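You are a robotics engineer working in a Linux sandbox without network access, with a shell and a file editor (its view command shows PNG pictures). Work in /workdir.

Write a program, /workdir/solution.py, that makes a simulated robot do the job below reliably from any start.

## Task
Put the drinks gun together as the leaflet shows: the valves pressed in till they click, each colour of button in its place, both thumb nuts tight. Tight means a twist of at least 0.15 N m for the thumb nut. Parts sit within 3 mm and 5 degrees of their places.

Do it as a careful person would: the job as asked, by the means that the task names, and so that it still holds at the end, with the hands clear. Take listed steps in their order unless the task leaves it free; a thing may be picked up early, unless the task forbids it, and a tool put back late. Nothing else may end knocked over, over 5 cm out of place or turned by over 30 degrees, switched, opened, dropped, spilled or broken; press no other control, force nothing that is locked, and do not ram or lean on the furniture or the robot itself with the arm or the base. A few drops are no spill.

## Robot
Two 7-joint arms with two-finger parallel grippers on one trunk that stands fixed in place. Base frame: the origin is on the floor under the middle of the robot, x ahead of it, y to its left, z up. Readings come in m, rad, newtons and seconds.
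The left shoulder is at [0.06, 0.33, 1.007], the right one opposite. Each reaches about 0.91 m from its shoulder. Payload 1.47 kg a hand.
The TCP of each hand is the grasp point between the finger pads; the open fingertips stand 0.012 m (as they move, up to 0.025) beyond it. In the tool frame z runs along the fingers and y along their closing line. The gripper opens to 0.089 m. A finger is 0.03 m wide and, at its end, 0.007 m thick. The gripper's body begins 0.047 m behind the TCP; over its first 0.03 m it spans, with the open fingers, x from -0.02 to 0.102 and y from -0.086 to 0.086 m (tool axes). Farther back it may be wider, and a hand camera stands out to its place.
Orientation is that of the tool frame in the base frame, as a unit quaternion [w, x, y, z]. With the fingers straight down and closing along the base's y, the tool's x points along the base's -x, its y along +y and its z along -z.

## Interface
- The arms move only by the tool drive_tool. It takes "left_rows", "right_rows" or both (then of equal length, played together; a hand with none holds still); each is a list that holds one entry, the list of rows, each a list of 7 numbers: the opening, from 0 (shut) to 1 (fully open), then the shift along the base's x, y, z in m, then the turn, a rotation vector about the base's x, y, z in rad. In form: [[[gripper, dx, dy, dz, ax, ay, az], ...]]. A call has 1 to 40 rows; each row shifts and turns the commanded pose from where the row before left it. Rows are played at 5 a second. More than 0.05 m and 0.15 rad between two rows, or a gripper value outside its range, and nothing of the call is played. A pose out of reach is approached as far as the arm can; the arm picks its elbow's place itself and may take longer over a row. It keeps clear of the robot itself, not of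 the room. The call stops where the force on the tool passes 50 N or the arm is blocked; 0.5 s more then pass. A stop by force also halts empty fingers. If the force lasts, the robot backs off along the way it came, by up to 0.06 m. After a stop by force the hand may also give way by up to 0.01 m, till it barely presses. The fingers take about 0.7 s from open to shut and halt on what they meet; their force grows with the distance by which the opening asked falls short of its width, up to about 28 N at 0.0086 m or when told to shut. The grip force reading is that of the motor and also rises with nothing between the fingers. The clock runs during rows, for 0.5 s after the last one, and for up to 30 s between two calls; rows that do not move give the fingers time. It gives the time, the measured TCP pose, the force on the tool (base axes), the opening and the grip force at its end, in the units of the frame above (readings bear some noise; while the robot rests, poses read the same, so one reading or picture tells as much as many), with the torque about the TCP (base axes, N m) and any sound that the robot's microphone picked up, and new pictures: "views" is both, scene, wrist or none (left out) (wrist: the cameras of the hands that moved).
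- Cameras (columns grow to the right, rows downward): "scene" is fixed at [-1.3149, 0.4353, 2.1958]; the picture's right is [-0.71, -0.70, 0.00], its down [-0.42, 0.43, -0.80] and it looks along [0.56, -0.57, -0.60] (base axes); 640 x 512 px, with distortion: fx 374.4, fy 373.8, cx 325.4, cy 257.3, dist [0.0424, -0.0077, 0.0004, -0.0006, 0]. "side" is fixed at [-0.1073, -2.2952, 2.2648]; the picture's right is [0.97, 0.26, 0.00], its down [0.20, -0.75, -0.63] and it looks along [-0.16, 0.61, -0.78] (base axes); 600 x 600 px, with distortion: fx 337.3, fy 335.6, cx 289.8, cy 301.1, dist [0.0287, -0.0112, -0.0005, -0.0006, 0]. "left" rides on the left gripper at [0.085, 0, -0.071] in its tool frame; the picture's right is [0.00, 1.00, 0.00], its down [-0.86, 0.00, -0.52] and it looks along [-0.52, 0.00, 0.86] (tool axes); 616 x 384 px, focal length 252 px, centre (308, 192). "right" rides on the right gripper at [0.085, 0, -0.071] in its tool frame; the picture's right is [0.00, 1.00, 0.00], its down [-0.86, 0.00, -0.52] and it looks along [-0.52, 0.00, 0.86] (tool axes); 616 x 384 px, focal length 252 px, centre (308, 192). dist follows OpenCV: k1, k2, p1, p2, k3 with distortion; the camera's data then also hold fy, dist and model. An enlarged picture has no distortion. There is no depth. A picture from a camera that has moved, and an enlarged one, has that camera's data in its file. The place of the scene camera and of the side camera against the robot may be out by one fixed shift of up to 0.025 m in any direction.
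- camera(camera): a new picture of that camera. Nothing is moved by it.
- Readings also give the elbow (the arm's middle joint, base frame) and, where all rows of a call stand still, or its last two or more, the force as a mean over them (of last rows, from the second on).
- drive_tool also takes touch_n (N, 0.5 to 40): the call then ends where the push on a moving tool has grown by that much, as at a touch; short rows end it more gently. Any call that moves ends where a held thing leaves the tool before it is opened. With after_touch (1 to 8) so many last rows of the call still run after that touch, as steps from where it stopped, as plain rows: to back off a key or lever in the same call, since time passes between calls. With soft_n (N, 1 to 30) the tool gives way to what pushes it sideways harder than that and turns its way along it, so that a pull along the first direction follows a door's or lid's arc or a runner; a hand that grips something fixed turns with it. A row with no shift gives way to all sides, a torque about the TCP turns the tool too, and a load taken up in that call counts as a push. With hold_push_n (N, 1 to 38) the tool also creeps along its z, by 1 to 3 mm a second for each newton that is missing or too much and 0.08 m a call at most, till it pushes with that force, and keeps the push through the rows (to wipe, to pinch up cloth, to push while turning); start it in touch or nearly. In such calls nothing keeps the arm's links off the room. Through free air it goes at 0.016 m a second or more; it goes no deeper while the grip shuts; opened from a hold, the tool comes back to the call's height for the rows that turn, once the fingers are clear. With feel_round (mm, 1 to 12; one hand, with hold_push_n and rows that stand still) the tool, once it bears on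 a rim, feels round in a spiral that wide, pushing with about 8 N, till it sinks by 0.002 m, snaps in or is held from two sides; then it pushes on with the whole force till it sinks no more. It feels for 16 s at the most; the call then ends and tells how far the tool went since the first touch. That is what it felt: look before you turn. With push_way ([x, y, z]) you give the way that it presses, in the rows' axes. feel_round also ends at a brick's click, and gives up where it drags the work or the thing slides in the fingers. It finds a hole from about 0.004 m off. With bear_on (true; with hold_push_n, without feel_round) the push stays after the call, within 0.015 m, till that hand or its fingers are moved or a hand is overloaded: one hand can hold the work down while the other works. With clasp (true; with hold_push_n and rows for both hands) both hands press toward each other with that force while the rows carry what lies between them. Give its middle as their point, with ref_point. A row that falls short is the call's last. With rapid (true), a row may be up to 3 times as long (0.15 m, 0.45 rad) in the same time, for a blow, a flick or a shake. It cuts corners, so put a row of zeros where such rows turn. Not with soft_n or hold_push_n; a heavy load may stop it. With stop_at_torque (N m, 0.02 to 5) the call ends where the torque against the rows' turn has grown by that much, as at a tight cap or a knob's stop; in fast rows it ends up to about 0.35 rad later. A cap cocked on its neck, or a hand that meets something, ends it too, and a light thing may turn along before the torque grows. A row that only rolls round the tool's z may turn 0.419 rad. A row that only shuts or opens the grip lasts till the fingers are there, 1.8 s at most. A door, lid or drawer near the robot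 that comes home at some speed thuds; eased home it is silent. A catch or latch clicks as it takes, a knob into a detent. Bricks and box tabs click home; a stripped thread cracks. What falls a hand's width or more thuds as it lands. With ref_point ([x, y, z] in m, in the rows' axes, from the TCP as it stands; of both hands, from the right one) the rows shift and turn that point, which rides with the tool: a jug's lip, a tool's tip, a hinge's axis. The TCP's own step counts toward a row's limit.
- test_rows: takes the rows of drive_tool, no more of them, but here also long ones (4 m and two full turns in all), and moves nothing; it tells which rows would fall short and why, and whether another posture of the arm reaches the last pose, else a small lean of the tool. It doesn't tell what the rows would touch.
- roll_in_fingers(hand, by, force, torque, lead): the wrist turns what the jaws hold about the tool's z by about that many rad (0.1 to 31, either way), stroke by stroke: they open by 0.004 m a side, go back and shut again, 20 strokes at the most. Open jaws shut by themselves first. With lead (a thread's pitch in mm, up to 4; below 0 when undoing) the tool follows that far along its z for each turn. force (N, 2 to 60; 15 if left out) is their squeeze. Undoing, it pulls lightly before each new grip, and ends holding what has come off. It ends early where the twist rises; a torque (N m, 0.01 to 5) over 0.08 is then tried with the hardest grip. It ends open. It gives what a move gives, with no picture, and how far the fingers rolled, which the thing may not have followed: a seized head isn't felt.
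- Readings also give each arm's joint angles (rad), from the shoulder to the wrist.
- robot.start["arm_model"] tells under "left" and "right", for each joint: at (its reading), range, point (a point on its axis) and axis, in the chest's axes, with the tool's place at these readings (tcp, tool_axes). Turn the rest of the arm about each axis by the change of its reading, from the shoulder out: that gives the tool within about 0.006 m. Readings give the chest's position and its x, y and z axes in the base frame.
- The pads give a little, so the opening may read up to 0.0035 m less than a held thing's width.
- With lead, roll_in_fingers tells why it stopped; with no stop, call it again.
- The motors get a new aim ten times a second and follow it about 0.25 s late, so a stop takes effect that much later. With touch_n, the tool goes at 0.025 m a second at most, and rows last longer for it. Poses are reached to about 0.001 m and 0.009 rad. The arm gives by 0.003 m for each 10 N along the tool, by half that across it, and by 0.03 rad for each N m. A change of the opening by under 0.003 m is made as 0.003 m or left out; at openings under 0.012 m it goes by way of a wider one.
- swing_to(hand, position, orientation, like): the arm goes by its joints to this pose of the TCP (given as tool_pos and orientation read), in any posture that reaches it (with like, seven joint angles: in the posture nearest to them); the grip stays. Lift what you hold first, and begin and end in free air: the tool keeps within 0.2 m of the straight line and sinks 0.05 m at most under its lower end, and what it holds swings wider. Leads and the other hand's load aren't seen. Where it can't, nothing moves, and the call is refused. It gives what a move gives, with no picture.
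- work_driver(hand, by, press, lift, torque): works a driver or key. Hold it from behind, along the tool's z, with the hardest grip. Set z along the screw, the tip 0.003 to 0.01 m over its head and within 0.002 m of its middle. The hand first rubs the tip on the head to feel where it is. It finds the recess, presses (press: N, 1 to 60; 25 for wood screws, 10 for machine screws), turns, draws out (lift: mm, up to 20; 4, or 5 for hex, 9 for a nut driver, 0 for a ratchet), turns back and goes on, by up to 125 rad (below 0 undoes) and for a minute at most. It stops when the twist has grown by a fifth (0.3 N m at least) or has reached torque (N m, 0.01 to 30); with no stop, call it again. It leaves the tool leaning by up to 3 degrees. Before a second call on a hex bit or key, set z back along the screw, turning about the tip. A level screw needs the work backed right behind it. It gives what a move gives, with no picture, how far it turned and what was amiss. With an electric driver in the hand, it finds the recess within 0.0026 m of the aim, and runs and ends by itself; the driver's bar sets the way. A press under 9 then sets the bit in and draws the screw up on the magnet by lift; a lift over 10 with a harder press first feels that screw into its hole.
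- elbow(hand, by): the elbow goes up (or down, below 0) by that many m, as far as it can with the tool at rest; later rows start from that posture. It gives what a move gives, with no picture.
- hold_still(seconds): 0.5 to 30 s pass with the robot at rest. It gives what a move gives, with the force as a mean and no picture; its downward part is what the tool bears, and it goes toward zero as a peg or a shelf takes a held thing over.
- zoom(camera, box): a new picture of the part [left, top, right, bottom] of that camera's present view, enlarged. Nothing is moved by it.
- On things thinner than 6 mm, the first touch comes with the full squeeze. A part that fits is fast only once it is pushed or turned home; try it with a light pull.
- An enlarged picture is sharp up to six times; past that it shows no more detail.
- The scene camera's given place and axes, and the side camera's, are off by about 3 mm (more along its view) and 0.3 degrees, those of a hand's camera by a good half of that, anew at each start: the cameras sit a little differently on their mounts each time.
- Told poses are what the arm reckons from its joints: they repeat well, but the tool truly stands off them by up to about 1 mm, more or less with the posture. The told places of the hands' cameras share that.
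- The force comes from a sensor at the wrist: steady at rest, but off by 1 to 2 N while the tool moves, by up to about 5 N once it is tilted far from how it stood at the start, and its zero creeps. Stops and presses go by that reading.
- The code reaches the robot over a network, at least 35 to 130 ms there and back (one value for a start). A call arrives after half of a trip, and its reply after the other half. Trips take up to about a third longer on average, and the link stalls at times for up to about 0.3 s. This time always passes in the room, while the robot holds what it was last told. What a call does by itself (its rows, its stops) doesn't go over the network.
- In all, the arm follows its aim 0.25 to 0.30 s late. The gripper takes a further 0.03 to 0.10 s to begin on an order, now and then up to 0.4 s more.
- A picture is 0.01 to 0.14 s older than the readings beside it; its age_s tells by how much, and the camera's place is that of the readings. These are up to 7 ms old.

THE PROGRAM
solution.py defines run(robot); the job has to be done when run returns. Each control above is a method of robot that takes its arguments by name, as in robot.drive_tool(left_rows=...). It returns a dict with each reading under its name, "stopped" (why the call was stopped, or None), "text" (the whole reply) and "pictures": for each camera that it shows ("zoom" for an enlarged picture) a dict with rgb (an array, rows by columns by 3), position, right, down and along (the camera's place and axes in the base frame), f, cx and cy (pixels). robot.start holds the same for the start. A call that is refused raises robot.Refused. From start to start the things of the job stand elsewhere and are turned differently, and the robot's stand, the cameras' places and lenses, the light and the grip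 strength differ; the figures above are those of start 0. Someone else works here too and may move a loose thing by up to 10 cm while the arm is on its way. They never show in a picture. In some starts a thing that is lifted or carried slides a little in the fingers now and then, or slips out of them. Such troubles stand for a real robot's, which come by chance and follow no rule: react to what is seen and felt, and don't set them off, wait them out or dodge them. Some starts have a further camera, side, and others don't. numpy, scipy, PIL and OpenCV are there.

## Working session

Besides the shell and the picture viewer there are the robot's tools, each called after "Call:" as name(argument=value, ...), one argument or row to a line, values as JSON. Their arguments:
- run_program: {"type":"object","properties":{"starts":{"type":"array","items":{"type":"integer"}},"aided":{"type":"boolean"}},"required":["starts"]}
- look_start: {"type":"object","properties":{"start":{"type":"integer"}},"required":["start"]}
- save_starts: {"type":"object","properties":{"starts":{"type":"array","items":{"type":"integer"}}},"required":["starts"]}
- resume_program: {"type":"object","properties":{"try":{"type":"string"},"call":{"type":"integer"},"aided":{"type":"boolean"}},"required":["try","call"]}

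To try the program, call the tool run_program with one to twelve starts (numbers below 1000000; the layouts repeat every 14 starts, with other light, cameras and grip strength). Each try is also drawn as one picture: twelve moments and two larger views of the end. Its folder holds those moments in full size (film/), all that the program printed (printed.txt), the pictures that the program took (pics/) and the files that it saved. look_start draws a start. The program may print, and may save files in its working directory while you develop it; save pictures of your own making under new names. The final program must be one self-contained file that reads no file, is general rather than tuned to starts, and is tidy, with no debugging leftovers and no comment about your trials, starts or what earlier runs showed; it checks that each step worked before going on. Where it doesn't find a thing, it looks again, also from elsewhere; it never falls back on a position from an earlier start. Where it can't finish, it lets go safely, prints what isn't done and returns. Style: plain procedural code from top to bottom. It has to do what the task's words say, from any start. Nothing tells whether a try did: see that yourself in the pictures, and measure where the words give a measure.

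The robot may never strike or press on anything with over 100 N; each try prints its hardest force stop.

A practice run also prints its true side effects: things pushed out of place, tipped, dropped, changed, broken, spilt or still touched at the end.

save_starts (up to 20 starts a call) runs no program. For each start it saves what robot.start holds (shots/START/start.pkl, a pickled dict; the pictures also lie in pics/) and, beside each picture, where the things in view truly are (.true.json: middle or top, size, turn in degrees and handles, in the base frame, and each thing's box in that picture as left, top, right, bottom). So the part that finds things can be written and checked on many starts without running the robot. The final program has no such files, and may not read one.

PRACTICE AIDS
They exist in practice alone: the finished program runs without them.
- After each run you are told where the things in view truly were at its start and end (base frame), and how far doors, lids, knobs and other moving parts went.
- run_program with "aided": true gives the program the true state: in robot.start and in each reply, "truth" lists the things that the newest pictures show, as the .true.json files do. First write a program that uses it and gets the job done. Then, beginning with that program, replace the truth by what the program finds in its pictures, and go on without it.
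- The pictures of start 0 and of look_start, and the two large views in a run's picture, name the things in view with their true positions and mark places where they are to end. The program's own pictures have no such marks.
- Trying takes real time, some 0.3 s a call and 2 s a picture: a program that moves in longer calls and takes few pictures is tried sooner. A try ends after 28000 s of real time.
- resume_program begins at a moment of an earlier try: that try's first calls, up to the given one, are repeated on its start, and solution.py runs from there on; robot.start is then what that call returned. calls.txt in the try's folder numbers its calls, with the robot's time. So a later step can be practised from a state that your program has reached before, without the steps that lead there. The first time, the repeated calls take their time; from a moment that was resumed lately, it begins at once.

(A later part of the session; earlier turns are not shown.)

```bash
cd /workdir && cat src/d_motion.py src/e_plan.py
```

```text
# ---------------------------------------------------------------- moving and looking

def call(control, **arguments):
    try:
        reply = getattr(state["robot"], control)(**arguments)
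    except state["robot"].Refused as refusal:
        raise Trouble(f"{control} was refused: {refusal}") from refusal
    if "left_tool_pos" in reply:
        state["reading"] = reply
    trace(control, arguments, reply)  #DEV
    return reply


def reading(hand, name):
    return np.array(state["reading"][f"{hand}_{name}"])


def pose(hand):
    axes = Rotation.from_quat(np.roll(reading(hand, "orientation"), -1)).as_matrix()
    return reading(hand, "tool_pos") - state["sag"][hand] * UP, axes


def row(hand, shift=(0, 0, 0), rotation=(0, 0, 0)):
    return [float(v) for v in (np.clip(state["jaws"][hand] / FULL_OPENING, 0, 1), *shift, *rotation)]


def rows_through(hand, poses, pace, turn_pace=0.12):
    rows = []
    for (p0, a0), (p1, a1) in zip([state["aim"][hand]] + list(poses), poses):
        rotation = Rotation.from_matrix(a1 @ a0.T).as_rotvec()
        count = int(max(1, np.ceil(np.linalg.norm(p1 - p0) / pace), np.ceil(np.linalg.norm(rotation) / turn_pace)))
        rows += [row(hand, (p1 - p0) / count, rotation / count)] * count
    return rows


def play(hand, rows, **options):
    """Play rows and keep count of the commanded pose, which is finer than the motors' steps."""
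    track = [state["aim"][hand]]
    reply = call("drive_tool", **{f"{hand}_rows": [rows]}, **options)
    for step in np.repeat(np.array(rows) / 10, 10, axis=0):
        track.append((track[-1][0] + step[1:4], turn(step[4:]) @ track[-1][1]))
    place, axes = pose(hand)
    if "on the row's line" in reply["text"]:
        track.append(min(track, key=lambda p: np.linalg.norm(p[0] - place) + 0.01 * np.linalg.norm(p[1] - axes)))
    elif reply["stopped"] or "out of reach" in reply["text"]:
        track.append((place, axes))
    state["aim"][hand] = track[-1]
    if state["held"] and "left the tool" in (reply["stopped"] or ""):
        raise Trouble("the part slipped out of the fingers")
    return reply


def go(hand, *poses, pace=0.04, settle=0, **options):
    """Move through poses. Gives why the move was stopped, or None."""
    rows = rows_through(hand, poses, pace) + [row(hand)] * settle
    for first in range(0, len(rows), 40):
        stopped = play(hand, rows[first:first + 40], **options)["stopped"]
        if stopped:
            return stopped
    return None


def move(hand, *poses, **options):
    """Move through free air."""
    stopped = go(hand, *poses, **options)
    if "left the tool" in (stopped or ""):
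        stopped = go(hand, poses[-1], **options)
    if stopped or np.linalg.norm(pose(hand)[0] - poses[-1][0]) > 8 * MM:
        raise Trouble(f"the {hand} hand did not get where it was sent ({stopped or 'out of reach'})")


def settle_at(hand, target):
    """Go to a pose in free air and correct what the motors' coarse steps leave over."""
    move(hand, target, pace=0.01, settle=1)
    miss = (target[0] - pose(hand)[0]) * [1, 1, 0]
    if np.linalg.norm(miss) > 0.7 * MM:
        play(hand, [row(hand, 0.6 * miss), row(hand)])


def lift(hand, height, pace=0.01):
    move(hand, raised(state["aim"][hand], height), pace=pace)


def feel_down(hand, depth, touch=3.0, pace=1.5 * MM):
    """Sink straight down till the hand touches something. Gives whether it did."""
    state["rest_force"][hand] = reading(hand, "contact_force")
    return bool(go(hand, raised(state["aim"][hand], -depth), pace=pace, touch_n=touch))


def wiggle(hand):
    """Circle and twist a little, so that what the hand bears on can slip off an edge into its hole."""
    place, axes = state["aim"][hand]
    circuit = [(place + 1.3 * MM * heading(angle), about_z(0.012 * np.sin(1.5 * angle)) @ axes)
               for angle in np.arange(16) * np.pi / 4]
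    go(hand, *circuit, (place, axes), settle=2)


def set_jaws(hand, opening):
    state["jaws"][hand] = opening
    play(hand, [row(hand)])
    return float(reading(hand, "opening"))


def give(hand):
    """How the tool's pose yields to a force and a torque on it, as a 6 x 6 matrix."""
    model = state["arm_model"][hand]
    axes, origin, joints = np.array(state["reading"]["chest axes"]).T, np.zeros(3), []
    for point, axis, start, angle in zip(model["point"], model["axis"], model["at"], reading(hand, "joint angles")):
        point, axis = axes @ point + origin, axes @ unit(np.array(axis))
        joints.append((point, axis))
        step = turn(axis * (angle - start))
        axes, origin = step @ axes, step @ (origin - point) + point
    tcp = axes @ model["tcp"] + origin
    jacobian = np.array([[*np.cross(axis, tcp - point), *axis] for point, axis in joints]).T
    matrix = jacobian / JOINT_STIFFNESS @ jacobian.T
    tool = pose(hand)[1]
    matrix[:3, :3] += tool * TOOL_GIVE @ tool.T
    return matrix


def force(hand):
    return reading(hand, "contact_force") - state["rest_force"][hand]


def bear_down(hand, push):
    """Lean on what the hand touches with this force, straight down. Gives the reply."""
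    step = give(hand)[:, :3] @ (force(hand) - push * UP)
    return play(hand, [row(hand, step[:3] / 2, step[3:] / 2)] * 2 + [row(hand)] * 2)


def look(hand, point=None, span=None):
    """A picture from a hand; with a point, enlarged so that it is about span high there."""
    if point is None:
        raw = call("camera", camera=hand)["pictures"][hand]
    else:
        place, axes = pose(hand)
        seen = CAMERA_AXES @ ((point - place) @ axes - state["mount"][hand])
        centre, f = state["lens"][hand]
        half = centre * np.clip(f * span / (2 * centre[1] * max(seen[2], 0.02)), 1 / 6, 1)
        middle = np.clip(centre + f * seen[:2] / max(seen[2], 0.02), half, 2 * centre - half)
        box = [float(v) for v in (*(middle - half), *(middle + half))]
        raw = call("zoom", camera=hand, box=box)["pictures"]["zoom"]
    pic = prepared(raw, hand)
    pic.update(hand=hand, opening=float(reading(hand, "opening")))
    keep(pic)  #DEV
    return pic


def calibrate_camera(hand):
    """Find how the camera sits on its mount from the outline of the open fingers."""
    pic = look(hand, pose(hand)[0], 0.075)
    shift, _, support = fit_edges([(pic, moved(finger_model(), pic["tcp"], pic["tool"]))], pic["tcp"],
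                                  [slide(axis, 6 * MM) for axis in pic["tool"].T], step=0.8 * MM)
    if support > 0.55:
        state["mount"][hand] = state["mount"][hand] - shift @ pic["tool"]
        state["calibrated"].add(hand)
    log("mount", hand, state["mount"][hand] / MM, support)  #DEV


def begin(robot):
    state.clear()
    state.update(robot=robot, reading=robot.start, arm_model=robot.start["arm_model"], calibrated=set(),
                 rest_force={}, aim={}, jaws={}, told_mount={}, mount={}, lens={}, shoulder={},
                 working=None, held=None, gun=None, seen_from=None, built=[], loose=[], fixtures={},
                 zeroed={}, first_views={}, wanted=[], mishaps=[], sag=dict.fromkeys(HANDS, 0.0))
    for hand in HANDS:
        raw = robot.start["pictures"][hand]
        axes = np.array([raw["right"], raw["down"], raw["along"]]).T @ CAMERA_AXES
        state["told_mount"][hand] = state["mount"][hand] = (raw["position"] - pose(hand)[0]) @ axes
        state["lens"][hand] = np.array([raw["cx"], raw["cy"]]), raw["f"]
        state["jaws"][hand], state["aim"][hand] = FULL_OPENING, pose(hand)
        state["shoulder"][hand] = robot.start["chest position"] + (
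            np.array(robot.start["arm_model"][hand]["point"][0]) @ robot.start["chest axes"])


# ---------------------------------------------------------------- room and reach

def hand_points(opening):
    """Points on the hand's outline, in the tool frame."""
    tip, points = fingertip(opening), []
    outline = [(x, 0.0) for x in np.arange(-15, 16, 3.0)]
    outline += [(way * (15 + 2 * (back > 40)), back) for way in (-1, 1) for back in np.arange(3, 88, 4.0)]
    for x, back in outline:
        thickness = np.interp(back, [0, 6, 30, 45, 55, 76, 90], [7.5, 12, 16, 34, 45, 45, 35])
        points += [(x * MM, side * (opening / 2 + out * MM), tip - back * MM)
                   for side in (1, -1) for out in (0, thickness / 2, thickness)]
    points += [(x, y, z) for x in np.linspace(-0.02, 0.102, 9) for y in (-0.035, 0, 0.035) for z in (-0.047, -0.1)]
    points += [(x, y, z) for x, z in ((22 * MM, -0.033), (-22 * MM, -0.033), (-0.056, -0.08), (-0.056, -0.098))
               for y in (-0.018, 0, 0.018)]
    rings = [circle(0, 0, z, radius, 16)[:, :3] for radius, z in ((0.04, -0.085), (0.05, -0.13), (0.052, -0.19))]
    return np.vstack([points] + rings)


def pad_points(opening):
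    """Points on the edges of the two pads, in the tool frame."""
    points = hand_points(opening)
    return points[(np.abs(points[:, 1]) < opening / 2 + 0.1 * MM) & (points[:, 2] > -0.01)]


def load_points():
    """Points on the held part's outline, in the tool frame."""
    place, axes = state["held"]["in_hand"]
    return place + part_points(state["held"]["kind"]) @ axes.T


def block(place, yaw, half, top, radius=0.0, bottom=0.0):
    """An obstacle: a level box with its upright edges rounded by radius."""
    return [place[0], place[1], yaw, half[0], half[1], radius, bottom, top]


def part_blocks(kind, place, axes):
    """A part in any pose as a few blocks."""
    if kind in PLATES:
        pieces = 1 if axes[2, 2] > 0.999 else 6
        half = np.append(PLATE_HALF / [pieces, pieces / 2 if pieces > 1 else 1], part_height(kind) / 2)
        spans = [np.arange(h - whole, whole, 2 * h) for h, whole in zip(half, PLATE_HALF)]
        middles = itertools.product(*spans, half[2:])
        extent = np.abs(about_z(-yaw_of(axes)) @ axes) @ half
        return [block(middle, yaw_of(axes), extent, middle[2] + extent[2], 0, middle[2] - extent[2])
                for middle in place + np.array(list(middles)) @ axes.T]
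    axis, blocks = axes[:, 2], []
    lean, rise = np.hypot(*axis[:2]), abs(axis[2])
    for radius, bottom, top in STACKS[kind]:
        middle, half = place + axis * (bottom + top) / 2, (top - bottom) / 2
        extent = half * rise + radius * lean
        blocks.append(block(middle, np.arctan2(axis[1], axis[0]), (half * lean, radius * (1 - rise)),
                            middle[2] + extent, radius * rise, middle[2] - extent))
    return blocks


def obstacles(without=None):
    """The table with all that is known to stand on it, but for one loose part."""
    if state["gun"] is None:
        return np.array([block((0, 0), 0, (9, 9), USUAL_TABLE_HEIGHT + 0.12)])
    (_, _, level), axes = state["gun"]
    blocks = [block((0, 0), 0, (9, 9), table_height())] + sum(state["fixtures"].values(), [])
    blocks += [block(on_gun([x, y, 0]), yaw_of(axes), half, level + top, 0, level + bottom)
               for x, y, *half, top, bottom in GUN_BLOCKS]
    blocks += [block(stud, 0, (0, 0), level + STUD_HEIGHT, 3 * MM, level) for stud in on_gun(STUDS)]
    for kind, seat in state["built"]:
        blocks += part_blocks(kind, on_gun(seat), axes)
    for part in state["loose"]:
        if part is not without:
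            blocks += part_blocks(part["kind"], *part["pose"])
    return np.array(blocks)


def solid(blocks):
    """The same blocks with no space under them, as they are met from above."""
    return blocks * [1, 1, 1, 1, 1, 1, 0, 1]


def surroundings():
    """What stands round the kit is not mapped, so the hands had better stay high there."""
    return np.array([block(on_gun([x, y, 0]), yaw_of(state["gun"][1]), (0.3, 0.3), table_height() + 0.08)
                     for x, y in ((0.1, 0.57), (0.1, -0.57), (0.4, 0))])


def gaps(points, blocks):
    """How far each point is from each block; below zero inside it."""
    x, y, yaw, half_x, half_y, radius, bottom, top = blocks.T
    dx, dy = points[..., :1] - x, points[..., 1:2] - y
    along = np.abs(dx * np.cos(yaw) + dy * np.sin(yaw)) - half_x
    across = np.abs(dy * np.cos(yaw) - dx * np.sin(yaw)) - half_y
    beside = np.hypot(along.clip(0), across.clip(0)) + np.maximum(along, across).clip(None, 0) - radius
    above = np.maximum(points[..., 2:] - top, bottom - points[..., 2:])
    return np.hypot(beside.clip(0), above.clip(0)) + np.maximum(beside, above).clip(None, 0)


def room(points, target, blocks):
    """The least gap between the blocks and points that ride with the tool."""
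    return gaps(target[0] + points @ target[1].T, blocks).min()


def bearing(hand, place):
    offset = place - state["shoulder"][hand]
    return np.arctan2(offset[1], offset[0])


def reach_cost(hand, target):
    """How awkward a pose is for an arm: stretched, folded or twisted. Infinite if out of reach."""
    wrist = target[0] - 0.247 * target[1][:, 2] - state["shoulder"][hand]
    along = wrist @ target[1][:, 2]
    distance = np.hypot(along, np.sqrt(wrist @ wrist - along ** 2) - 0.076)
    twist = wrap(yaw_of(target[1]) - bearing(hand, target[0]))
    most = 2.5 - 1.5 * np.hypot(*target[1][:2, 2])
    if not 0.13 < distance < 0.637 or abs(twist) > most:
        return np.inf
    return max(0, (distance - 0.61) / 0.02, (0.2 - distance) / 0.03) ** 2 + 1.8 * (twist / most) ** 2


def easier_hand(target):
    """The least cost of reaching a pose and the hand that has it; changing hands counts a little."""
    return min((reach_cost(hand, target) + 3 * (hand != state["working"]), hand) for hand in HANDS)


def crowding(points, target, blocks):
    """The cost of a pose that is tight for room, off the mapped area or has failed before; infinite if blocked."""
    placed = target[0] + points @ target[1].T
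    gap = gaps(placed, blocks).min()
    if gap < 0.5 * MM:
        return np.inf
    sideways = gaps(placed, blocks + [0, 0, 0, 0, 0, 0, 0, -MM]).min()
    outside = np.clip(-gaps(placed, surroundings()).min() / (3 * MM), 0, 8)
    failed = sum(np.linalg.norm(target[0] - place) < 0.008 and np.linalg.norm(target[1] - axes) < 0.25
                 for place, axes in state["mishaps"])
    return max(0, 2.5 - gap / (2 * MM)) ** 2 + 12 * max(0, 2 - sideways / MM) + outside + 15 * failed


def pose_cost(hand, target, points, blocks):
    """How awkward it is to come straight down to a pose; infinite if it can't be done."""
    cost = max(reach_cost(hand, target), reach_cost(hand, raised(target, 0.05)))
    return cost + crowding(points, target, solid(blocks)) if np.isfinite(cost) else cost


def reachable(hand, poses):
    reply = call("test_rows", **{f"{hand}_rows": [rows_through(hand, poses, 0.2, 0.6)]})
    return "every row is in reach" in reply["text"]


def between(a, b, share):
    return a[0] + share * (b[0] - a[0]), turn(share * Rotation.from_matrix(b[1] @ a[1].T).as_rotvec()) @ a[1]


def steps_along(path):
    return (between(a, b, share) for a, b in zip(path, path[1:]) for share in
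            np.linspace(0, 1, 3 + int(np.linalg.norm(b[0] - a[0]) / 0.012 + np.linalg.norm(b[1] - a[1]) / 0.2)))


def swing(hand, target):
    """Go by the joints to a pose, with the elbow up and the wrist in the middle of its range."""
    like = EASY_POSTURE.copy()
    like[0] = bearing(hand, target[0]) * state["arm_model"][hand]["axis"][0][2]
    call("swing_to", hand=hand, position=[float(v) for v in target[0]], like=[float(v) for v in like],
         orientation=[float(v) for v in np.roll(Rotation.from_matrix(target[1]).as_quat(), 1)])
    state["aim"][hand] = pose(hand)


def cramped(hand):
    """Whether the arm has wound a joint, other than the elbow, up to its end."""
    (low, high), angles = np.array(state["arm_model"][hand]["range"]).T, reading(hand, "joint angles")
    return np.delete(np.minimum(angles - low, high - angles), 3).min() < 0.08


def travel(hand, goal):
    """Go to a pose by the lowest simple path on which the hand and its load clear everything.

    If the arm can't follow it, or ends up cramped, it swings there from above in an easy posture.
    """
    start, blocks, held = state["aim"][hand], obstacles(), state["held"]
    if state["gun"] is not None:
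        blocks = np.vstack([blocks, surroundings()])
    points = hand_points(state["jaws"][hand])
    if held:
        points = np.vstack([hand_points(held["width"]), load_points()])
    needed = min(18 * MM, 0.9 * room(points, start, blocks), 0.9 * room(points, goal, blocks))

    def via(share, level):
        place, axes = between(start, goal, share)
        return np.append(place[:2], level), axes

    low = max(start[0][2], goal[0][2])
    high = max(low, blocks[:, -1].max() + 0.085)
    paths = [[goal]] + [[via(share, low), goal] for share in (0.7, 0.4, 0.0)]
    paths += [[via(a, level), via(b, level), goal] for level in (low, (low + high) / 2, high)
              for a, b in ((0.3, 0.7), (0.0, 0.7), (0.3, 1.0), (0.0, 1.0))]
    for path in paths:
        if all(room(points, step, blocks) >= needed for step in steps_along([start] + path)):
            break
    pace = 0.03 if held else 0.04
    if reachable(hand, path):
        if go(hand, *path, pace=pace, settle=2):
            raise Trouble(f"the {hand} hand met something on its way")
        if not cramped(hand) and np.linalg.norm(pose(hand)[0] - goal[0]) < 8 * MM:
            return
    go(hand, raised(pose(hand), high + 0.04 - pose(hand)[0][2]), pace=pace)
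    swing(hand, via(1.0, high + 0.04))
    move(hand, goal, pace=pace, settle=2)


def park(hand):
    """Take a hand up and back beside the trunk."""
    state["jaws"][hand] = FULL_OPENING
    shoulder, (place, axes) = state["shoulder"][hand], state["aim"][hand]
    if place[2] < shoulder[2] - 0.05:
        go(hand, (np.append(place[:2], shoulder[2] - 0.05), axes))
    swing(hand, (shoulder + [0.3, 0.15 * shoulder[1], 0.03], leaning(0, 0.5)))


def use(hand):
    """One hand works at a time; the other one waits out of its way."""
    if state["working"] not in (None, hand):
        park(state["working"])
    state["working"] = hand
```

```bash
cd /workdir && cat src/g_handle.py src/g_stray.py src/h_job.py
```

```text
# ---------------------------------------------------------------- taking and placing

def grip_pose(kind, place, yaw, tilt, shift=0.0, roll=0.0, higher=0.0):
    """The tool's pose for holding an upright part whose foot is at place."""
    grip = GRIPS[kind]
    corner = place + (grip["height"] + higher) * UP + (shift - grip["behind"]) * heading(yaw)
    return corner_pose(corner, yaw, tilt, grip["width"], roll)


def pick_pose(part, angle, style):
    """The tool's pose for taking a part as it lies, turned by angle from the part's own yaw."""
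    (place, axes), (offset, tool) = part["pose"], grip_pose(part["kind"], np.zeros(3), angle, *style)
    return place + axes @ offset, axes @ tool


def plans_for(part, seats, hand):
    """The ways for a hand to take a part and to put it on one of the seats, each with its cost.

    A plate close to the gun is taken off its middle or with the hand rolled away, one that lies flat higher up.
    """
    kind, blocks = part["kind"], obstacles(part)
    taking, leaving = hand_points(GRIPS[kind]["take"]), hand_points(GRIPS[kind]["release"])
    turns, shifts, rolls, heights = np.radians(np.arange(-180, 180, 15)), [0], [0], [0]
    if kind in PLATES:
        turns, shifts, rolls = (0, np.pi), (0, -0.01, 0.01), (0, -0.08, 0.08, -0.16, 0.16, -0.24, 0.24)
        heights = [0, 1.3 * MM - GRIPS[kind]["height"]]
    for style in itertools.product((0.45, 0.55, 0.65, 0.75), shifts, rolls, heights):
        tilt, shift, roll, higher = style
        if kind in PLATES and GRIPS[kind]["height"] + higher + PLATE_HALF[1] * abs(roll) > part_height(kind) - 3.5 * MM:
            continue
        base = ((tilt - 0.65) / 0.14) ** 2 + 250 * abs(shift) + 30 * abs(roll) + 2000 * higher
        base += 4 * (hand != state["working"])
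        picks = [pick_pose(part, angle, style) for angle in turns]
        pick_costs = [pose_cost(hand, pick, taking, blocks) for pick in picks]
        for seat, end_turn in itertools.product(seats, turns) if np.isfinite(min(pick_costs)) else ():
            foot = on_gun(seat) + (ENTRIES[kind]["deepest"] + 0.04 * abs(roll)) * UP
            yaw = yaw_of(state["gun"][1]) + end_turn
            end = grip_pose(kind, foot, yaw, *style)
            end_cost = pose_cost(hand, end, leaving, blocks)
            if kind == "nut":
                end_cost += reach_cost(hand, grip_pose(kind, foot, yaw - NUT_STROKE, tilt))
            for pick, pick_cost, pick_turn in zip(picks, pick_costs, turns):
                straight = kind in PLATES or (kind == "button" and pick_turn == end_turn)
                cost = base + pick_cost + end_cost + 0.2 * abs(pick_turn - end_turn)
                cost += 7 * (kind == "button" and not straight)
                if np.isfinite(cost):
                    yield {"cost": cost, "hand": hand, "seat": seat, "style": style, "tilt": tilt, "pick": pick,
                           "pick_turn": pick_turn, "pick_cost": pick_cost, "end": end, "yaw": yaw, "straight": straight}


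def best_plan(part, seats):
    """The easiest way to take a part straight to one of the seats, or None."""
    if part["pose"][1][2, 2] < (0.7 if part["kind"] in PLATES else 0.999):
        return None
    plans = sorted((plan for hand in HANDS for plan in plans_for(part, seats, hand)), key=lambda plan: plan["cost"])
    if not plans:
        return None
    hand = plans[0]["hand"]
    use(hand)
    for plan in [plan for plan in plans if plan["hand"] == hand and plan["cost"] < plans[0]["cost"] + 6][:24:3]:
        pick, end = plan["pick"], plan["end"]
        if reachable(hand, [raised(pick, 0.1), pick, raised(pick, 0.1), raised(end, 0.05), end]):
            return plan
    return plans[0]


def measure_loose(hand, part):
    """Measure a part from close above, where the hand now is. Gives whether it shows there."""
    kind, (place, axes) = part["kind"], part["pose"]
    pic = look(hand, middle_of(kind, place, axes), 0.16 if kind in PLATES else 0.06)
    freedoms = level_slides(6 * MM) + [spin(UP, 0.06)] if kind in PLATES else level_slides(9 * MM)
    step = (0.8 if kind in PLATES else 0.5) * MM
    fitted, support = match_part([pic], part["name"], part["pose"], freedoms, step=step)
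    log("measure", part["name"], (fitted[0] - place) / MM, fitted[0] / MM, support)  #DEV
    if support < (0.5 if kind in PLATES else 0.27):
        return False
    if kind == "button" and axes[2, 2] > 0.999:
        fitted = fitted[0], about_z(label_yaw(pic, fitted[0], yaw_of(axes)))
    part["pose"] = fitted
    return True


def grasp(hand, part, approach, width, slack=3 * MM, in_hand=None):
    """Follow the approach till the open jaws are round a part, and shut them."""
    state["mishaps"].append(approach[-1])
    if go(hand, *approach[1:], pace=5 * MM, touch_n=5):
        raise Trouble("the fingers met something on their way to it")
    shut = set_jaws(hand, 0.0) + MM
    if shut < 6 * MM or abs(shut - width) > slack:
        raise Trouble("the fingers did not shut on it")
    state["mishaps"].pop()
    state["loose"] = [other for other in state["loose"] if other is not part]
    place, axes = pose(hand)
    in_hand = in_hand or ((part["pose"][0] - place) @ axes, axes.T @ part["pose"][1])
    state["held"] = dict(part, in_hand=in_hand, width=max(width, shut))


def take(part, plan):
    hand, kind, yaw = plan["hand"], part["kind"], yaw_of(part["pose"][1])
    come_to(hand, raised(plan["pick"], 0.075 if kind in PLATES else 0.04), GRIPS[kind]["take"], plan["yaw"])
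    if not measure_loose(hand, part):
        raise Trouble("it is no longer where it was seen")
    label_turn = (yaw_of(part["pose"][1]) - yaw) * (kind == "button")
    target = pick_pose(part, plan["pick_turn"] - label_turn, plan["style"])
    move(hand, raised(target, 0.04), settle=1)
    grasp(hand, part, [raised(target, 0.04), target], GRIPS[kind]["width"])
    move(hand, raised(target, 0.012), raised(target, 0.04), pace=7 * MM)


def holding(hand):
    return bool(state["held"]) and state["jaws"][hand] == 0 and reading(hand, "opening") > 5 * MM


def held_pose(hand):
    (place, axes), (offset, turned) = pose(hand), state["held"]["in_hand"]
    return place + axes @ offset, axes @ turned


def measure_held(hand):
    """See how the part now sits between the pads: it can slide along them and pitch."""
    if not holding(hand):
        raise Trouble("the part slipped out of the fingers")
    kind, (place, axes), start = state["held"]["kind"], pose(hand), held_pose(hand)
    ahead, side = start[1].T[:2] if kind in PLATES else (heading(yaw_of(axes)), axes[:, 1])
    pic = look(hand, start[0] + part_height(kind) * UP, 0.15 if kind in PLATES else 0.05)
    if kind in PLATES:
        coarse = [slide(ahead, 8 * MM), slide(side, 0.8 * MM), slide(UP, 3 * MM), spin(side, 0.1)]
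        fine = [slide(side, MM), slide(UP, MM), spin(ahead, 0.1), spin(UP, 0.01)]
        fitted, _ = fit_part([pic], kind, *start, coarse, step=0.8 * MM)
        fitted, support = fit_part([pic], kind, *fitted, fine)
    else:
        fitted, support = fit_part([pic], kind, *start, [slide(ahead, 7 * MM), slide(side, MM)])
        pitched, better = fit_part([pic], kind, *fitted, [slide(ahead, 5 * MM), spin(side, 0.25)])
        log("  pitched", (pitched[0] - start[0]) @ ahead / MM, Rotation.from_matrix(pitched[1] @ start[1].T).as_rotvec() @ side, better)  #DEV
        if better > support + 0.04:
            fitted, support = pitched, better
    log("held", np.array([ahead, side, UP]) @ (fitted[0] - start[0]) / MM, np.array([ahead, side, UP]) @ Rotation.from_matrix(fitted[1] @ start[1].T).as_rotvec() / MM, support)  #DEV
    if support > 0.3:
        state["held"]["in_hand"] = (fitted[0] - place) @ axes, axes.T @ fitted[1]


def seat_pose(plan):
    """The tool's pose that has the held part upright on its seat."""
    offset, turned = state["held"]["in_hand"]
    axes = plan["end"][1]
    axes = Rotation.align_vectors([UP], [axes @ turned[:, 2]])[0].as_matrix() @ axes
    if plan["straight"]:
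        askew = wrap(yaw_of(state["gun"][1]) - yaw_of(axes @ turned), np.pi)
        axes = about_z(np.clip(askew, -0.12, 0.12)) @ axes
    return on_gun(plan["seat"]) - axes @ offset, axes


def work_in(hand, kind, level):
    """Sink the held part toward its seat, pushing harder where it sticks. Gives the height left over it."""
    entry = ENTRIES[kind]
    feel_down(hand, pose(hand)[0][2] - level - entry["deepest"])
    for push in entry["pushes"]:
        left = pose(hand)[0][2] - level
        log("left", push, left / MM)  #DEV
        if left < entry["deepest"] + 2 * MM or (push > 8 and left > entry["rim"] - 1.2 * MM):
            break
        bear_down(hand, push)
        if kind in PLATES:
            wiggle(hand)
            if force(hand)[2] < push - 1:
                rest = pose(hand)[0][2] - level - entry["deepest"]
                go(hand, raised(state["aim"][hand], -rest), pace=1.5 * MM, touch_n=3)
    left = pose(hand)[0][2] - level
    if force(hand)[2] > 2.5:
        bear_down(hand, 0)
    return left


def insert(plan):
    """Work the held part into its seat, a little aside if it lands on the rim. Gives the height left over the seat."""
    hand, kind = plan["hand"], state["held"]["kind"]
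    entry = ENTRIES[kind]
    travel(hand, raised(seat_pose(plan), obstacles()[:, -1].max() + 0.015 - on_gun(plan["seat"])[2]))
    for again, aside in enumerate(np.array([(0, 0), (0, 0), (1.5, 0), (-1.5, 0), (0, 1.3), (0, -1.3)]) * MM):
        measure_held(hand)
        place, axes = seat_pose(plan)
        place = place + about_z(plan["yaw"]) @ np.append(aside, 0)
        settle_at(hand, raised((place, axes), entry["rim"] + 5 * MM))
        left = work_in(hand, kind, place[2])
        log("in", left / MM, (pose(hand)[0] - place) / MM)  #DEV
        if left < entry["will do" if again else "well in"] and holding(hand):
            return left
        move(hand, raised(pose(hand), entry["rim"] + 8 * MM - left), pace=6 * MM, settle=1)
    raise Trouble("it would not go into its place")


def release(hand):
    set_jaws(hand, GRIPS[state["held"]["kind"]]["release"])
    state["held"] = None


# ---------------------------------------------------------------- parts that have fallen or been moved

def colour_spots(pic, before, name):
    """Points, each with a score, where the colour of a round part shows that no known part explains."""
    alike, blur = likeness(pic, name), 4.5 * MM * pic["f"] / (pic["eye"][2] - table_height())
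    score = alike * (0.4 + 0.6 * (1 if pic is before else novelty(pic, before)))
    for kind, place, axes in known_parts():
        if kind in ("button", "nut") or name in ("valve", "white button"):
            outline = np.int32(project(pic, place + 1.15 * part_points(kind) @ axes.T).clip(-9999, 9999))
            score *= cv2.fillConvexPoly(np.ones(score.shape), cv2.convexHull(outline), 0.5 * (kind in PLATES))
    score = cv2.GaussianBlur(score, (0, 0), blur) - 0.7 * cv2.GaussianBlur(alike, (0, 0), 3 * blur)
    rows, columns = np.nonzero((score == maximum_filter(score, 21)) & (score > 0.06))
    blocks, spots = obstacles(), []
    for value, *pixel in sorted(zip(score[rows, columns], columns, rows), reverse=True)[:8]:
        ray = np.linspace(on_level(pic, pixel, table_height() + 0.12), on_level(pic, pixel, table_height()), 120)
        clear = gaps(ray, blocks).min(axis=1)
        landing = np.argmax(clear < MM)
        spots += [(value, ray[max(landing - 6, 0)], 0.0), (0.5 * value, ray[np.argmax(clear < 6 * MM)], 0.0)]
    return spots


def suspects(name, views):
    """Points, the likeliest first, where a missing part may be, each with a guess at its yaw."""
    if name in PLATES:
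        spots = [spot for pic, _ in views for height in (0.015, 0.045, 0.09)
                 for spot in hole_patterns(pic, table_height() + height, PLATES[name]["hole"])]
    else:
        spots = [spot for pic, before in views for spot in colour_spots(pic, before, name)]
    chosen = []
    for _, point, yaw in sorted(spots, key=lambda spot: -spot[0]):
        if in_kit_area(point, 0.1) and all(np.linalg.norm(point - other) > 0.018 for other, _ in chosen):
            chosen.append((point, yaw))
    return chosen


def two_looks(point, span):
    """Two pictures of what lies at a point, from places well apart that have a clear sight of it."""
    ball, blocks = point + 8 * MM * np.vstack([np.eye(3), -np.eye(3)[:2]]), obstacles()

    def drawback(spot):
        sight = sight_lines(ball, spot + 0.19 * UP, 0.15, 3 * MM)[:, 2:]
        return np.mean(gaps(sight, blocks).min(axis=(1, 2)) < 0) + np.linalg.norm(spot - point)

    spots = [point + state["gun"][1] @ [x, y, 0] for x in (-0.05, 0.01, 0.06)
             for y in (-0.2, -0.13, -0.06, 0.0, 0.06, 0.13, 0.2)]
    pics, eyes = [], []
    for spot in sorted(spots, key=drawback):
        if all(np.linalg.norm(spot - other) > 0.1 for other in eyes):
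            try:
                pic = look(look_down(spot, 0.19, yaw_of(state["gun"][1])), point, span)
            except Trouble:
                continue
            if not pics or np.linalg.norm(pic["eye"] - pics[0]["eye"]) > 0.07:
                pics.append(pic)
                eyes.append(spot)
            if len(pics) == 2:
                return pics
    raise Trouble("a place can't be seen from two sides")


def tipped(yaw, tilt):
    """The axes of a round part whose top has fallen by tilt toward yaw."""
    return about_z(yaw) @ turn([0, tilt, 0])


def fit_stray(pics, name, point, yaw):
    """Fit a part in any attitude near a point to two pictures. Gives its pose and how well it fits."""
    ray = unit(point - pics[0]["eye"])
    side = unit(np.cross(ray, pics[1]["eye"] - point))
    if name in PLATES:
        attitudes = [about_z(yaw + askew) @ turn([roll, pitch, 0]) for askew in (-0.08, -0.04, 0, 0.04, 0.08)
                     for roll in (-0.6, -0.35, 0, 0.35, 0.6) for pitch in (-0.6, -0.35, 0, 0.35, 0.6)]
        stages = (1, (10, 10, 0), 0, 2.5, 12), (2, (3, 3, 27), 0, 2.5, 5), (2, (2, 2, 4), 0.2, 2.5, 2)
    else:
        attitudes = [tipped(2 * np.pi * share / count, np.radians(tilt)) for tilt, count in
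                     ((0, 1), (35, 10), (68, 20), (92, 24), (115, 20), (145, 10), (180, 1)) for share in range(count)]
        stages = (1, (15, 15, 0), 0, 1.3, 20), (2, (2, 2, 18), 0, 1.3, 6), (2, (1, 1, 2.5), 0.2, 1.2, 1)
    fits = [((point - middle_of(kind_of(name), 0, axes), axes), 0.0) for axes in attitudes]
    for count, reaches, lean, step, kept in (*stages, (2, (0.6, 0.6, 1.2), 0.04, 0.8, 1)):
        slides = [slide(way, reach * MM) for way, reach in zip((side, np.cross(ray, side), ray), reaches) if reach]
        leans, refined = (lean, lean, 0.15 * lean * (name in PLATES)), []
        for start, _ in fits:
            freedoms = slides + [spin(axis, limit) for axis, limit in zip(start[1].T, leans) if limit]
            refined.append(match_part(pics[:count], name, start, freedoms, step=step * MM, polished=int(lean > 0)))
        fits = sorted(refined, key=lambda fit: -fit[1])[:kept]
    return fits[0]


def settled(kind, place, axes):
    """A measured pose, made level if it nearly is and put down on what is right under it."""
    middle = middle_of(kind, place, axes)
    if abs(axes[2, 2]) > np.cos(0.04 if kind in PLATES else 0.12):
        axes = Rotation.align_vectors([UP * np.sign(axes[2, 2])], [axes[:, 2]])[0].as_matrix() @ axes
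    place = middle - middle_of(kind, 0, axes)
    points, blocks = place + part_points(kind) @ axes.T, obstacles()
    heights = points[:, 2:] - blocks[:, -1]
    over = (gaps(points * [1, 1, 0], solid(blocks) - [0, 0, 0, 0, 0, 0, 1, 0]) < -MM) & (heights > -4 * MM)
    gap = heights[over & (blocks[:, -1] < middle[2])].min(initial=1.0)
    return place - UP * gap * (gap < 4 * MM), axes


def locate(name, point, yaw):
    """Look closely whether a part that is not known yet rests near a point. Gives it, or None."""
    kind = kind_of(name)
    pics = two_looks(point, 0.17 if kind in PLATES else 0.08)
    patterns = hole_patterns(pics[0], point[2], PLATES[kind]["hole"]) if kind in PLATES else []
    point, yaw = next((spot for score, *spot in patterns if score > 0.35 and np.linalg.norm(spot[0] - point) < 0.045),
                      (point, yaw))
    fitted, support = fit_stray(pics, name, point, yaw)
    place, axes = settled(kind, *fitted)
    gap = gaps(fitted[0] + part_points(kind) @ fitted[1].T, obstacles()).min()
    known = any(other[0] == kind and np.linalg.norm(middle_of(*other) - middle_of(kind, place, axes)) < 8 * MM
                for other in known_parts())
    log("locate", name, point / MM, middle_of(kind, *fitted) / MM, axes[:, 2], support, "gap", gap / MM, known)  #DEV
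    if support < (0.5 if kind in PLATES else 0.38) or known:
        return None
    if kind in STACKS and axes[2, 2] > 0.999:
        axes = about_z(label_yaw(pics[0], place, yaw_of(state["gun"][1])) if kind == "button" else 0)
    rests = -3.6 * MM < gap < 5 * MM or (kind in STACKS and axes[2, 2] > 0.95)
    sure = rests and support > (0.62 if kind in PLATES else 0.42)
    return {"kind": kind, "name": name, "pose": (place, axes), "support": support, "sure": sure}


def still_there(part, pics):
    fits = [match_part([pic], part["name"], part["pose"], level_slides(2.5 * MM), step=0.8 * MM, polished=1)
            for pic in pics]
    log("  still", part["name"], np.array([support for _, support in fits]))  #DEV
    return any(support > 0.45 for _, support in fits)


def take_stock():
    """Look the table over again: keep the parts that are where they were, and search for the others."""
    views, doubtful = look_over(USUAL_VIEWS), []
    state["loose"] = [part for part in state["loose"] if still_there(part, [pic for pic, _ in views])]
    for further in (False, True):
        names = [name for name in dict.fromkeys(state["wanted"]) if missing(name)]
        if names and further:
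            views = look_over(FURTHER_VIEWS)
        for name in names:
            for point, yaw in suspects(name, views)[:8]:
                part = locate(name, point, yaw) if missing(name) else None
                if part:
                    (state["loose"] if part["sure"] else doubtful).append(part)
    for part in sorted(doubtful, key=lambda part: -part["support"]):
        if missing(part["name"]):
            state["loose"].append(part)


# ---------------------------------------------------------------- the job

def feel_top(hand, point, yaw, tilt, above, opening=0.0):
    """Touch a level top near point with the fingertips. Gives the pose for point and the height over it."""
    target = corner_pose(point, yaw, tilt, opening)
    state["jaws"][hand] = opening
    move(hand, raised(target, above + 6 * MM), settle=2)
    settle_at(hand, raised(target, above))
    touched = feel_down(hand, above + 7 * MM)
    height = pose(hand)[0][2] - target[0][2] - 0.4 * MM
    log("top", touched, (pose(hand)[0] - target[0]) / MM)  #DEV
    if not touched or height < -4.5 * MM:
        raise Trouble("it is not in its place")
    return target, height


def press_home(plan, left):
    """Press a valve that stands in its bore with the shut fingers till it clicks."""
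    hand, top = plan["hand"], on_gun(plan["seat"]) + part_height("valve") * UP
    lift(hand, 0.02)
    for _ in range(3):
        target, _ = feel_top(hand, top, plan["yaw"], plan["tilt"], left + 4 * MM)
        clicked = any("snap" in str(bear_down(hand, push).get("heard")) for push in (14, 21, 27, 33, 38, 43))
        bear_down(hand, 3)
        height = pose(hand)[0][2] - target[0][2]
        log("pressed", clicked, height / MM)  #DEV
        move(hand, raised(target, 0.03), pace=0.012)
        if height < (4 if clicked else 2.5) * MM:
            return
    raise Trouble("it did not click home")


def pat_down(plan, left):
    """Feel with the fingertips on its long edges whether a plate lies on its seat, and work it down if not."""
    hand, (kind, seat) = plan["hand"], state["built"][-1]
    lift(hand, 0.03)
    for push in (4, 7, 10, 14, 0):
        target, left = feel_top(hand, on_gun(seat) + part_height(kind) * UP, plan["yaw"], plan["tilt"],
                                left + 4 * MM, opening=0.046)
        if left < 1.5 * MM or not push:
            break
        bear_down(hand, push)
        wiggle(hand)
    move(hand, raised(target, 0.04), pace=0.012)
    if left > 2.8 * MM:
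        raise Trouble("it does not lie flat on its seat")


def round_the_stud(stud, start, angle):
    angles = np.linspace(0, angle, int(np.ceil(abs(angle) / 0.11)) + 1)[1:]
    return [(stud + about_z(a) @ (start[0] - stud), about_z(a) @ start[1]) for a in angles]


def start_thread(plan):
    """Turn the nut on its stud under a light push till a light pull no longer lifts it."""
    hand, stud, start = plan["hand"], held_pose(plan["hand"])[0], pose(plan["hand"])
    for _ in range(9):
        preload = give(hand)[:3, :3] @ (-2.5 * UP)
        stroke = [start] + round_the_stud(stud, start, -NUT_STROKE)
        if go(hand, *[(place + preload, axes) for place, axes in stroke], stop_at_torque=0.25):
            return
        end = stroke[-1]
        go(hand, (end[0] - preload, end[1]), settle=3)
        pull = force(hand)[2]
        log("pull", pull, (pose(hand)[0] - end[0]) / MM)  #DEV
        go(hand, end)
        if pull < -1.2:
            return
        held = state["held"]
        release(hand)
        move(hand, *round_the_stud(stud, end, NUT_STROKE), settle=1)
        set_jaws(hand, 0.0)
        state["held"] = held
        if not holding(hand):
            raise Trouble("the nut fell off its stud")
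    raise Trouble("the nut did not take the thread")


def tighten(plan):
    """Spin a started nut down by stroking its rim with the pads, then turn it tight in a grip.

    It is tight once three strokes in a row meet the twist asked. Each is then played to its end
    with the pads slipping, because a hand that was stopped swings back a little.
    """
    hand, tilt, first = plan["hand"], plan["tilt"], plan["yaw"]
    yaw, foot, opening = first - NUT_STROKE / 2, on_gun(plan["seat"]), GRIPS["nut"]["release"]

    def beside(ahead, left):
        return grip_pose("nut", foot + about_z(yaw) @ [ahead * MM, left * MM, 0], yaw, tilt)

    def spin_down(cycles):
        move(hand, beside(0, 0), pace=0.01)
        strokes = [beside(*corner) for corner in ((-9, -7), (0, -7), (9, -7), (9, 7), (0, 7), (-9, 7))]
        go(hand, beside(-9, 0), *strokes * cycles, beside(-9, 0), beside(0, 0))

    def thread_left():
        move(hand, raised(beside(0, 0), 0.022))
        _, height = feel_top(hand, foot + part_height("nut") * UP, yaw, tilt, 8 * MM, opening=0.012)
        move(hand, raised(beside(0, 0), 0.022))
        set_jaws(hand, opening)
        return height

    def twist(least):
        start = grip_pose("nut", foot, first, tilt)
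        move(hand, start, pace=0.01, settle=1)
        if set_jaws(hand, 0.0) < 0.018:
            raise Trouble("the nut is not on its stud")
        stroke = round_the_stud(foot, start, -NUT_STROKE)
        resisted = "torque" in (go(hand, *stroke, stop_at_torque=least) or "")
        log("stroke", least, resisted, yaw_of(pose(hand)[1]) - first)  #DEV
        if resisted:
            go(hand, stroke[-1])
        set_jaws(hand, opening)
        return resisted

    spin_down(27)
    for again, least in enumerate((0.22, 0.22, 0.22, 0.2, 0.2, 0.18, 0.16)):
        tight = twist(least) and twist(least) and twist(least)
        left = thread_left()
        if tight and left < (2.2 + 0.25 * again) * MM:
            return
        spin_down(int(np.clip(4 + left / (0.25 * MM), 4, 24)))
    raise Trouble("the nut did not come tight")


def check_seated(name, plan):
    """Look at the gun from above: a button or a plate has to show on its seat."""
    kind, seat = state["built"][-1]
    pic = inspect_gun(plan["hand"], plan["yaw"])
    if kind not in ("valve", "nut"):
        place = on_gun(seat)
        (found, _), support = match_part([pic], name, (place, state["gun"][1]), level_slides(4 * MM), step=0.8 * MM)
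        log("seated", name, (found - place) / MM, support)  #DEV
        if support < 0.28 or np.linalg.norm(found - place) > 2.8 * MM:
            raise Trouble("it does not sit in its place")


def loose_part(name):
    """The loose part of this name to take next: one that has strayed, else the nearest."""
    parts = [part for part in state["loose"] if part["name"] == name]
    if not parts:
        raise Trouble("it is nowhere to be seen")
    shoulder = state["shoulder"][state["working"]]
    return min(parts, key=lambda part: np.linalg.norm(part["pose"][0] - shoulder) - ("sure" in part))


def fetch(part, seats):
    """Take a part, after setting it right if it can't be taken well as it lies. Gives the plan for it."""
    for _ in range(8):
        plan = best_plan(part, seats)
        bother = plan["pick_cost"] if plan else np.inf
        grips = best_grips(part) if part["kind"] in STACKS and bother > 14 else []
        least = min([bother - 8] + [grip["cost"] for grip in grips])
        sweep = best_sweep(part) if least > 22 else None
        if sweep and sweep["cost"] < least:
            part = sweep_out(part, sweep)
        elif grips and grips[0]["cost"] + 8 < bother:
            part = set_right(part, grips)
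        elif plan:
            log("PLAN", part["name"], plan["hand"], "cost", plan["cost"], bother, plan["style"], "yaws", yaw_of(plan["pick"][1]), plan["yaw"])  #DEV
            hand, yaw = state["seen_from"] or (None, 0.0)
            if hand != plan["hand"] or (part["kind"] in PLATES and abs(wrap(yaw - plan["yaw"])) > 0.3):
                inspect_gun(plan["hand"], plan["yaw"])
            take(part, plan)
            return plan
        else:
            break
    raise Trouble("no hand has the room and the reach to take it and put it in")


def sits_on(part, seat):
    offset, upright = part["pose"][0] - on_gun(seat), part["pose"][1][2, 2] > 0.99
    return upright and np.hypot(*offset[:2]) < 3.5 * MM and offset[2] < ENTRIES[part["kind"]]["rim"]


def return_to(part, plan):
    """Come back to a part that already sits on its seat, and grip it if it is a nut. Gives its height over the seat."""
    hand, kind = plan["hand"], part["kind"]
    inspect_gun(hand, plan["yaw"])
    left = part["pose"][0][2] - on_gun(plan["seat"])[2]
    part["pose"] = on_gun(plan["seat"]) + left * UP, part["pose"][1]
    target = grip_pose(kind, part["pose"][0], plan["yaw"], plan["tilt"])
    state["jaws"][hand] = GRIPS[kind]["release"]
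    travel(hand, raised(target, 0.04))
    state["loose"] = [other for other in state["loose"] if other is not part]
    if kind == "nut":
        grasp(hand, part, [raised(target, 0.04), target], GRIPS[kind]["width"])
    return left + 2 * MM


def install(name, places):
    """Fetch a part and fit it at a free one of these places; after trouble, look round and try again."""
    kind, count, plan = kind_of(name), len(state["built"]), None
    seats = [place + SEAT_HEIGHTS[kind] * UP for place in places]
    seats = [seat for seat in seats if not any(np.allclose(seat, taken) for _, taken in state["built"])]
    for attempt in range(9):
        try:
            if attempt:
                back_off()
            if plan and kind == "button" and missing(name):
                state["loose"].append({"kind": kind, "name": name, "pose": (on_gun(plan["seat"]), state["gun"][1])})
            if attempt or missing(name):
                take_stock()
                snapshot()  #DEV
            part = loose_part(name)
            if plan and sits_on(part, plan["seat"]):
                left = return_to(part, plan)
            else:
                plan = fetch(part, seats)
                left = insert(plan)
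            if kind == "nut":
                start_thread(plan)
            if state["held"]:
                release(plan["hand"])
            state["built"].append((kind, plan["seat"]))
            if kind == "valve":
                press_home(plan, left)
            elif kind in PLATES:
                pat_down(plan, left)
            elif kind == "nut":
                tighten(plan)
            else:
                lift(plan["hand"], 0.03)
            check_seated(name, plan)
            state["wanted"].remove(name)
            checkpoint(f"b{count + 1}")  #DEV
            return
        except Trouble as trouble:
            print(f"{name}: {trouble}")
            log("TROUBLE", name, trouble)  #DEV
            del state["built"][count:]
            state["seen_from"] = None
    raise Trouble(f"the {name} could not be fitted")


def stand_clear():
    """Leave the working hand empty and away from the work."""
    hand = state["working"]
    if hand is None:
        return
    with contextlib.suppress(Trouble):
        if state["gun"] is not None and state["wanted"]:
            back_off()
    with contextlib.suppress(Trouble):
        if holding(hand):
            feel_down(hand, pose(hand)[0][2] - table_height(), touch=4.0, pace=4 * MM)
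            release(hand)
            lift(hand, 0.045)
    with contextlib.suppress(Trouble):
        if not holding(hand):
            park(hand)


def run(robot):
    steps = [("valve", [bore]) for bore in BORES] + [("retainer", [np.zeros(3)])]
    steps += [(f"{colour} button", [bore]) for colour, bore in zip(LEAFLET_COLOURS, BORES)]
    steps += [("face plate", [np.zeros(3)]), ("nut", STUDS), ("nut", STUDS)]
    begin(robot)
    state["wanted"] = [name for name, _ in steps]
    try:
        find_gun()
        state["gun"] = raised(state["gun"], feel_handle(state["working"]))
        survey_kit()
        checkpoint("b0")  #DEV
        for name, places in steps:
            install(name, places)
        print("The drinks gun is put together.")
    except Trouble as trouble:
        print(f"Stopped: {trouble}. Not done: {', '.join(state['wanted'])}.")
    stand_clear()
```

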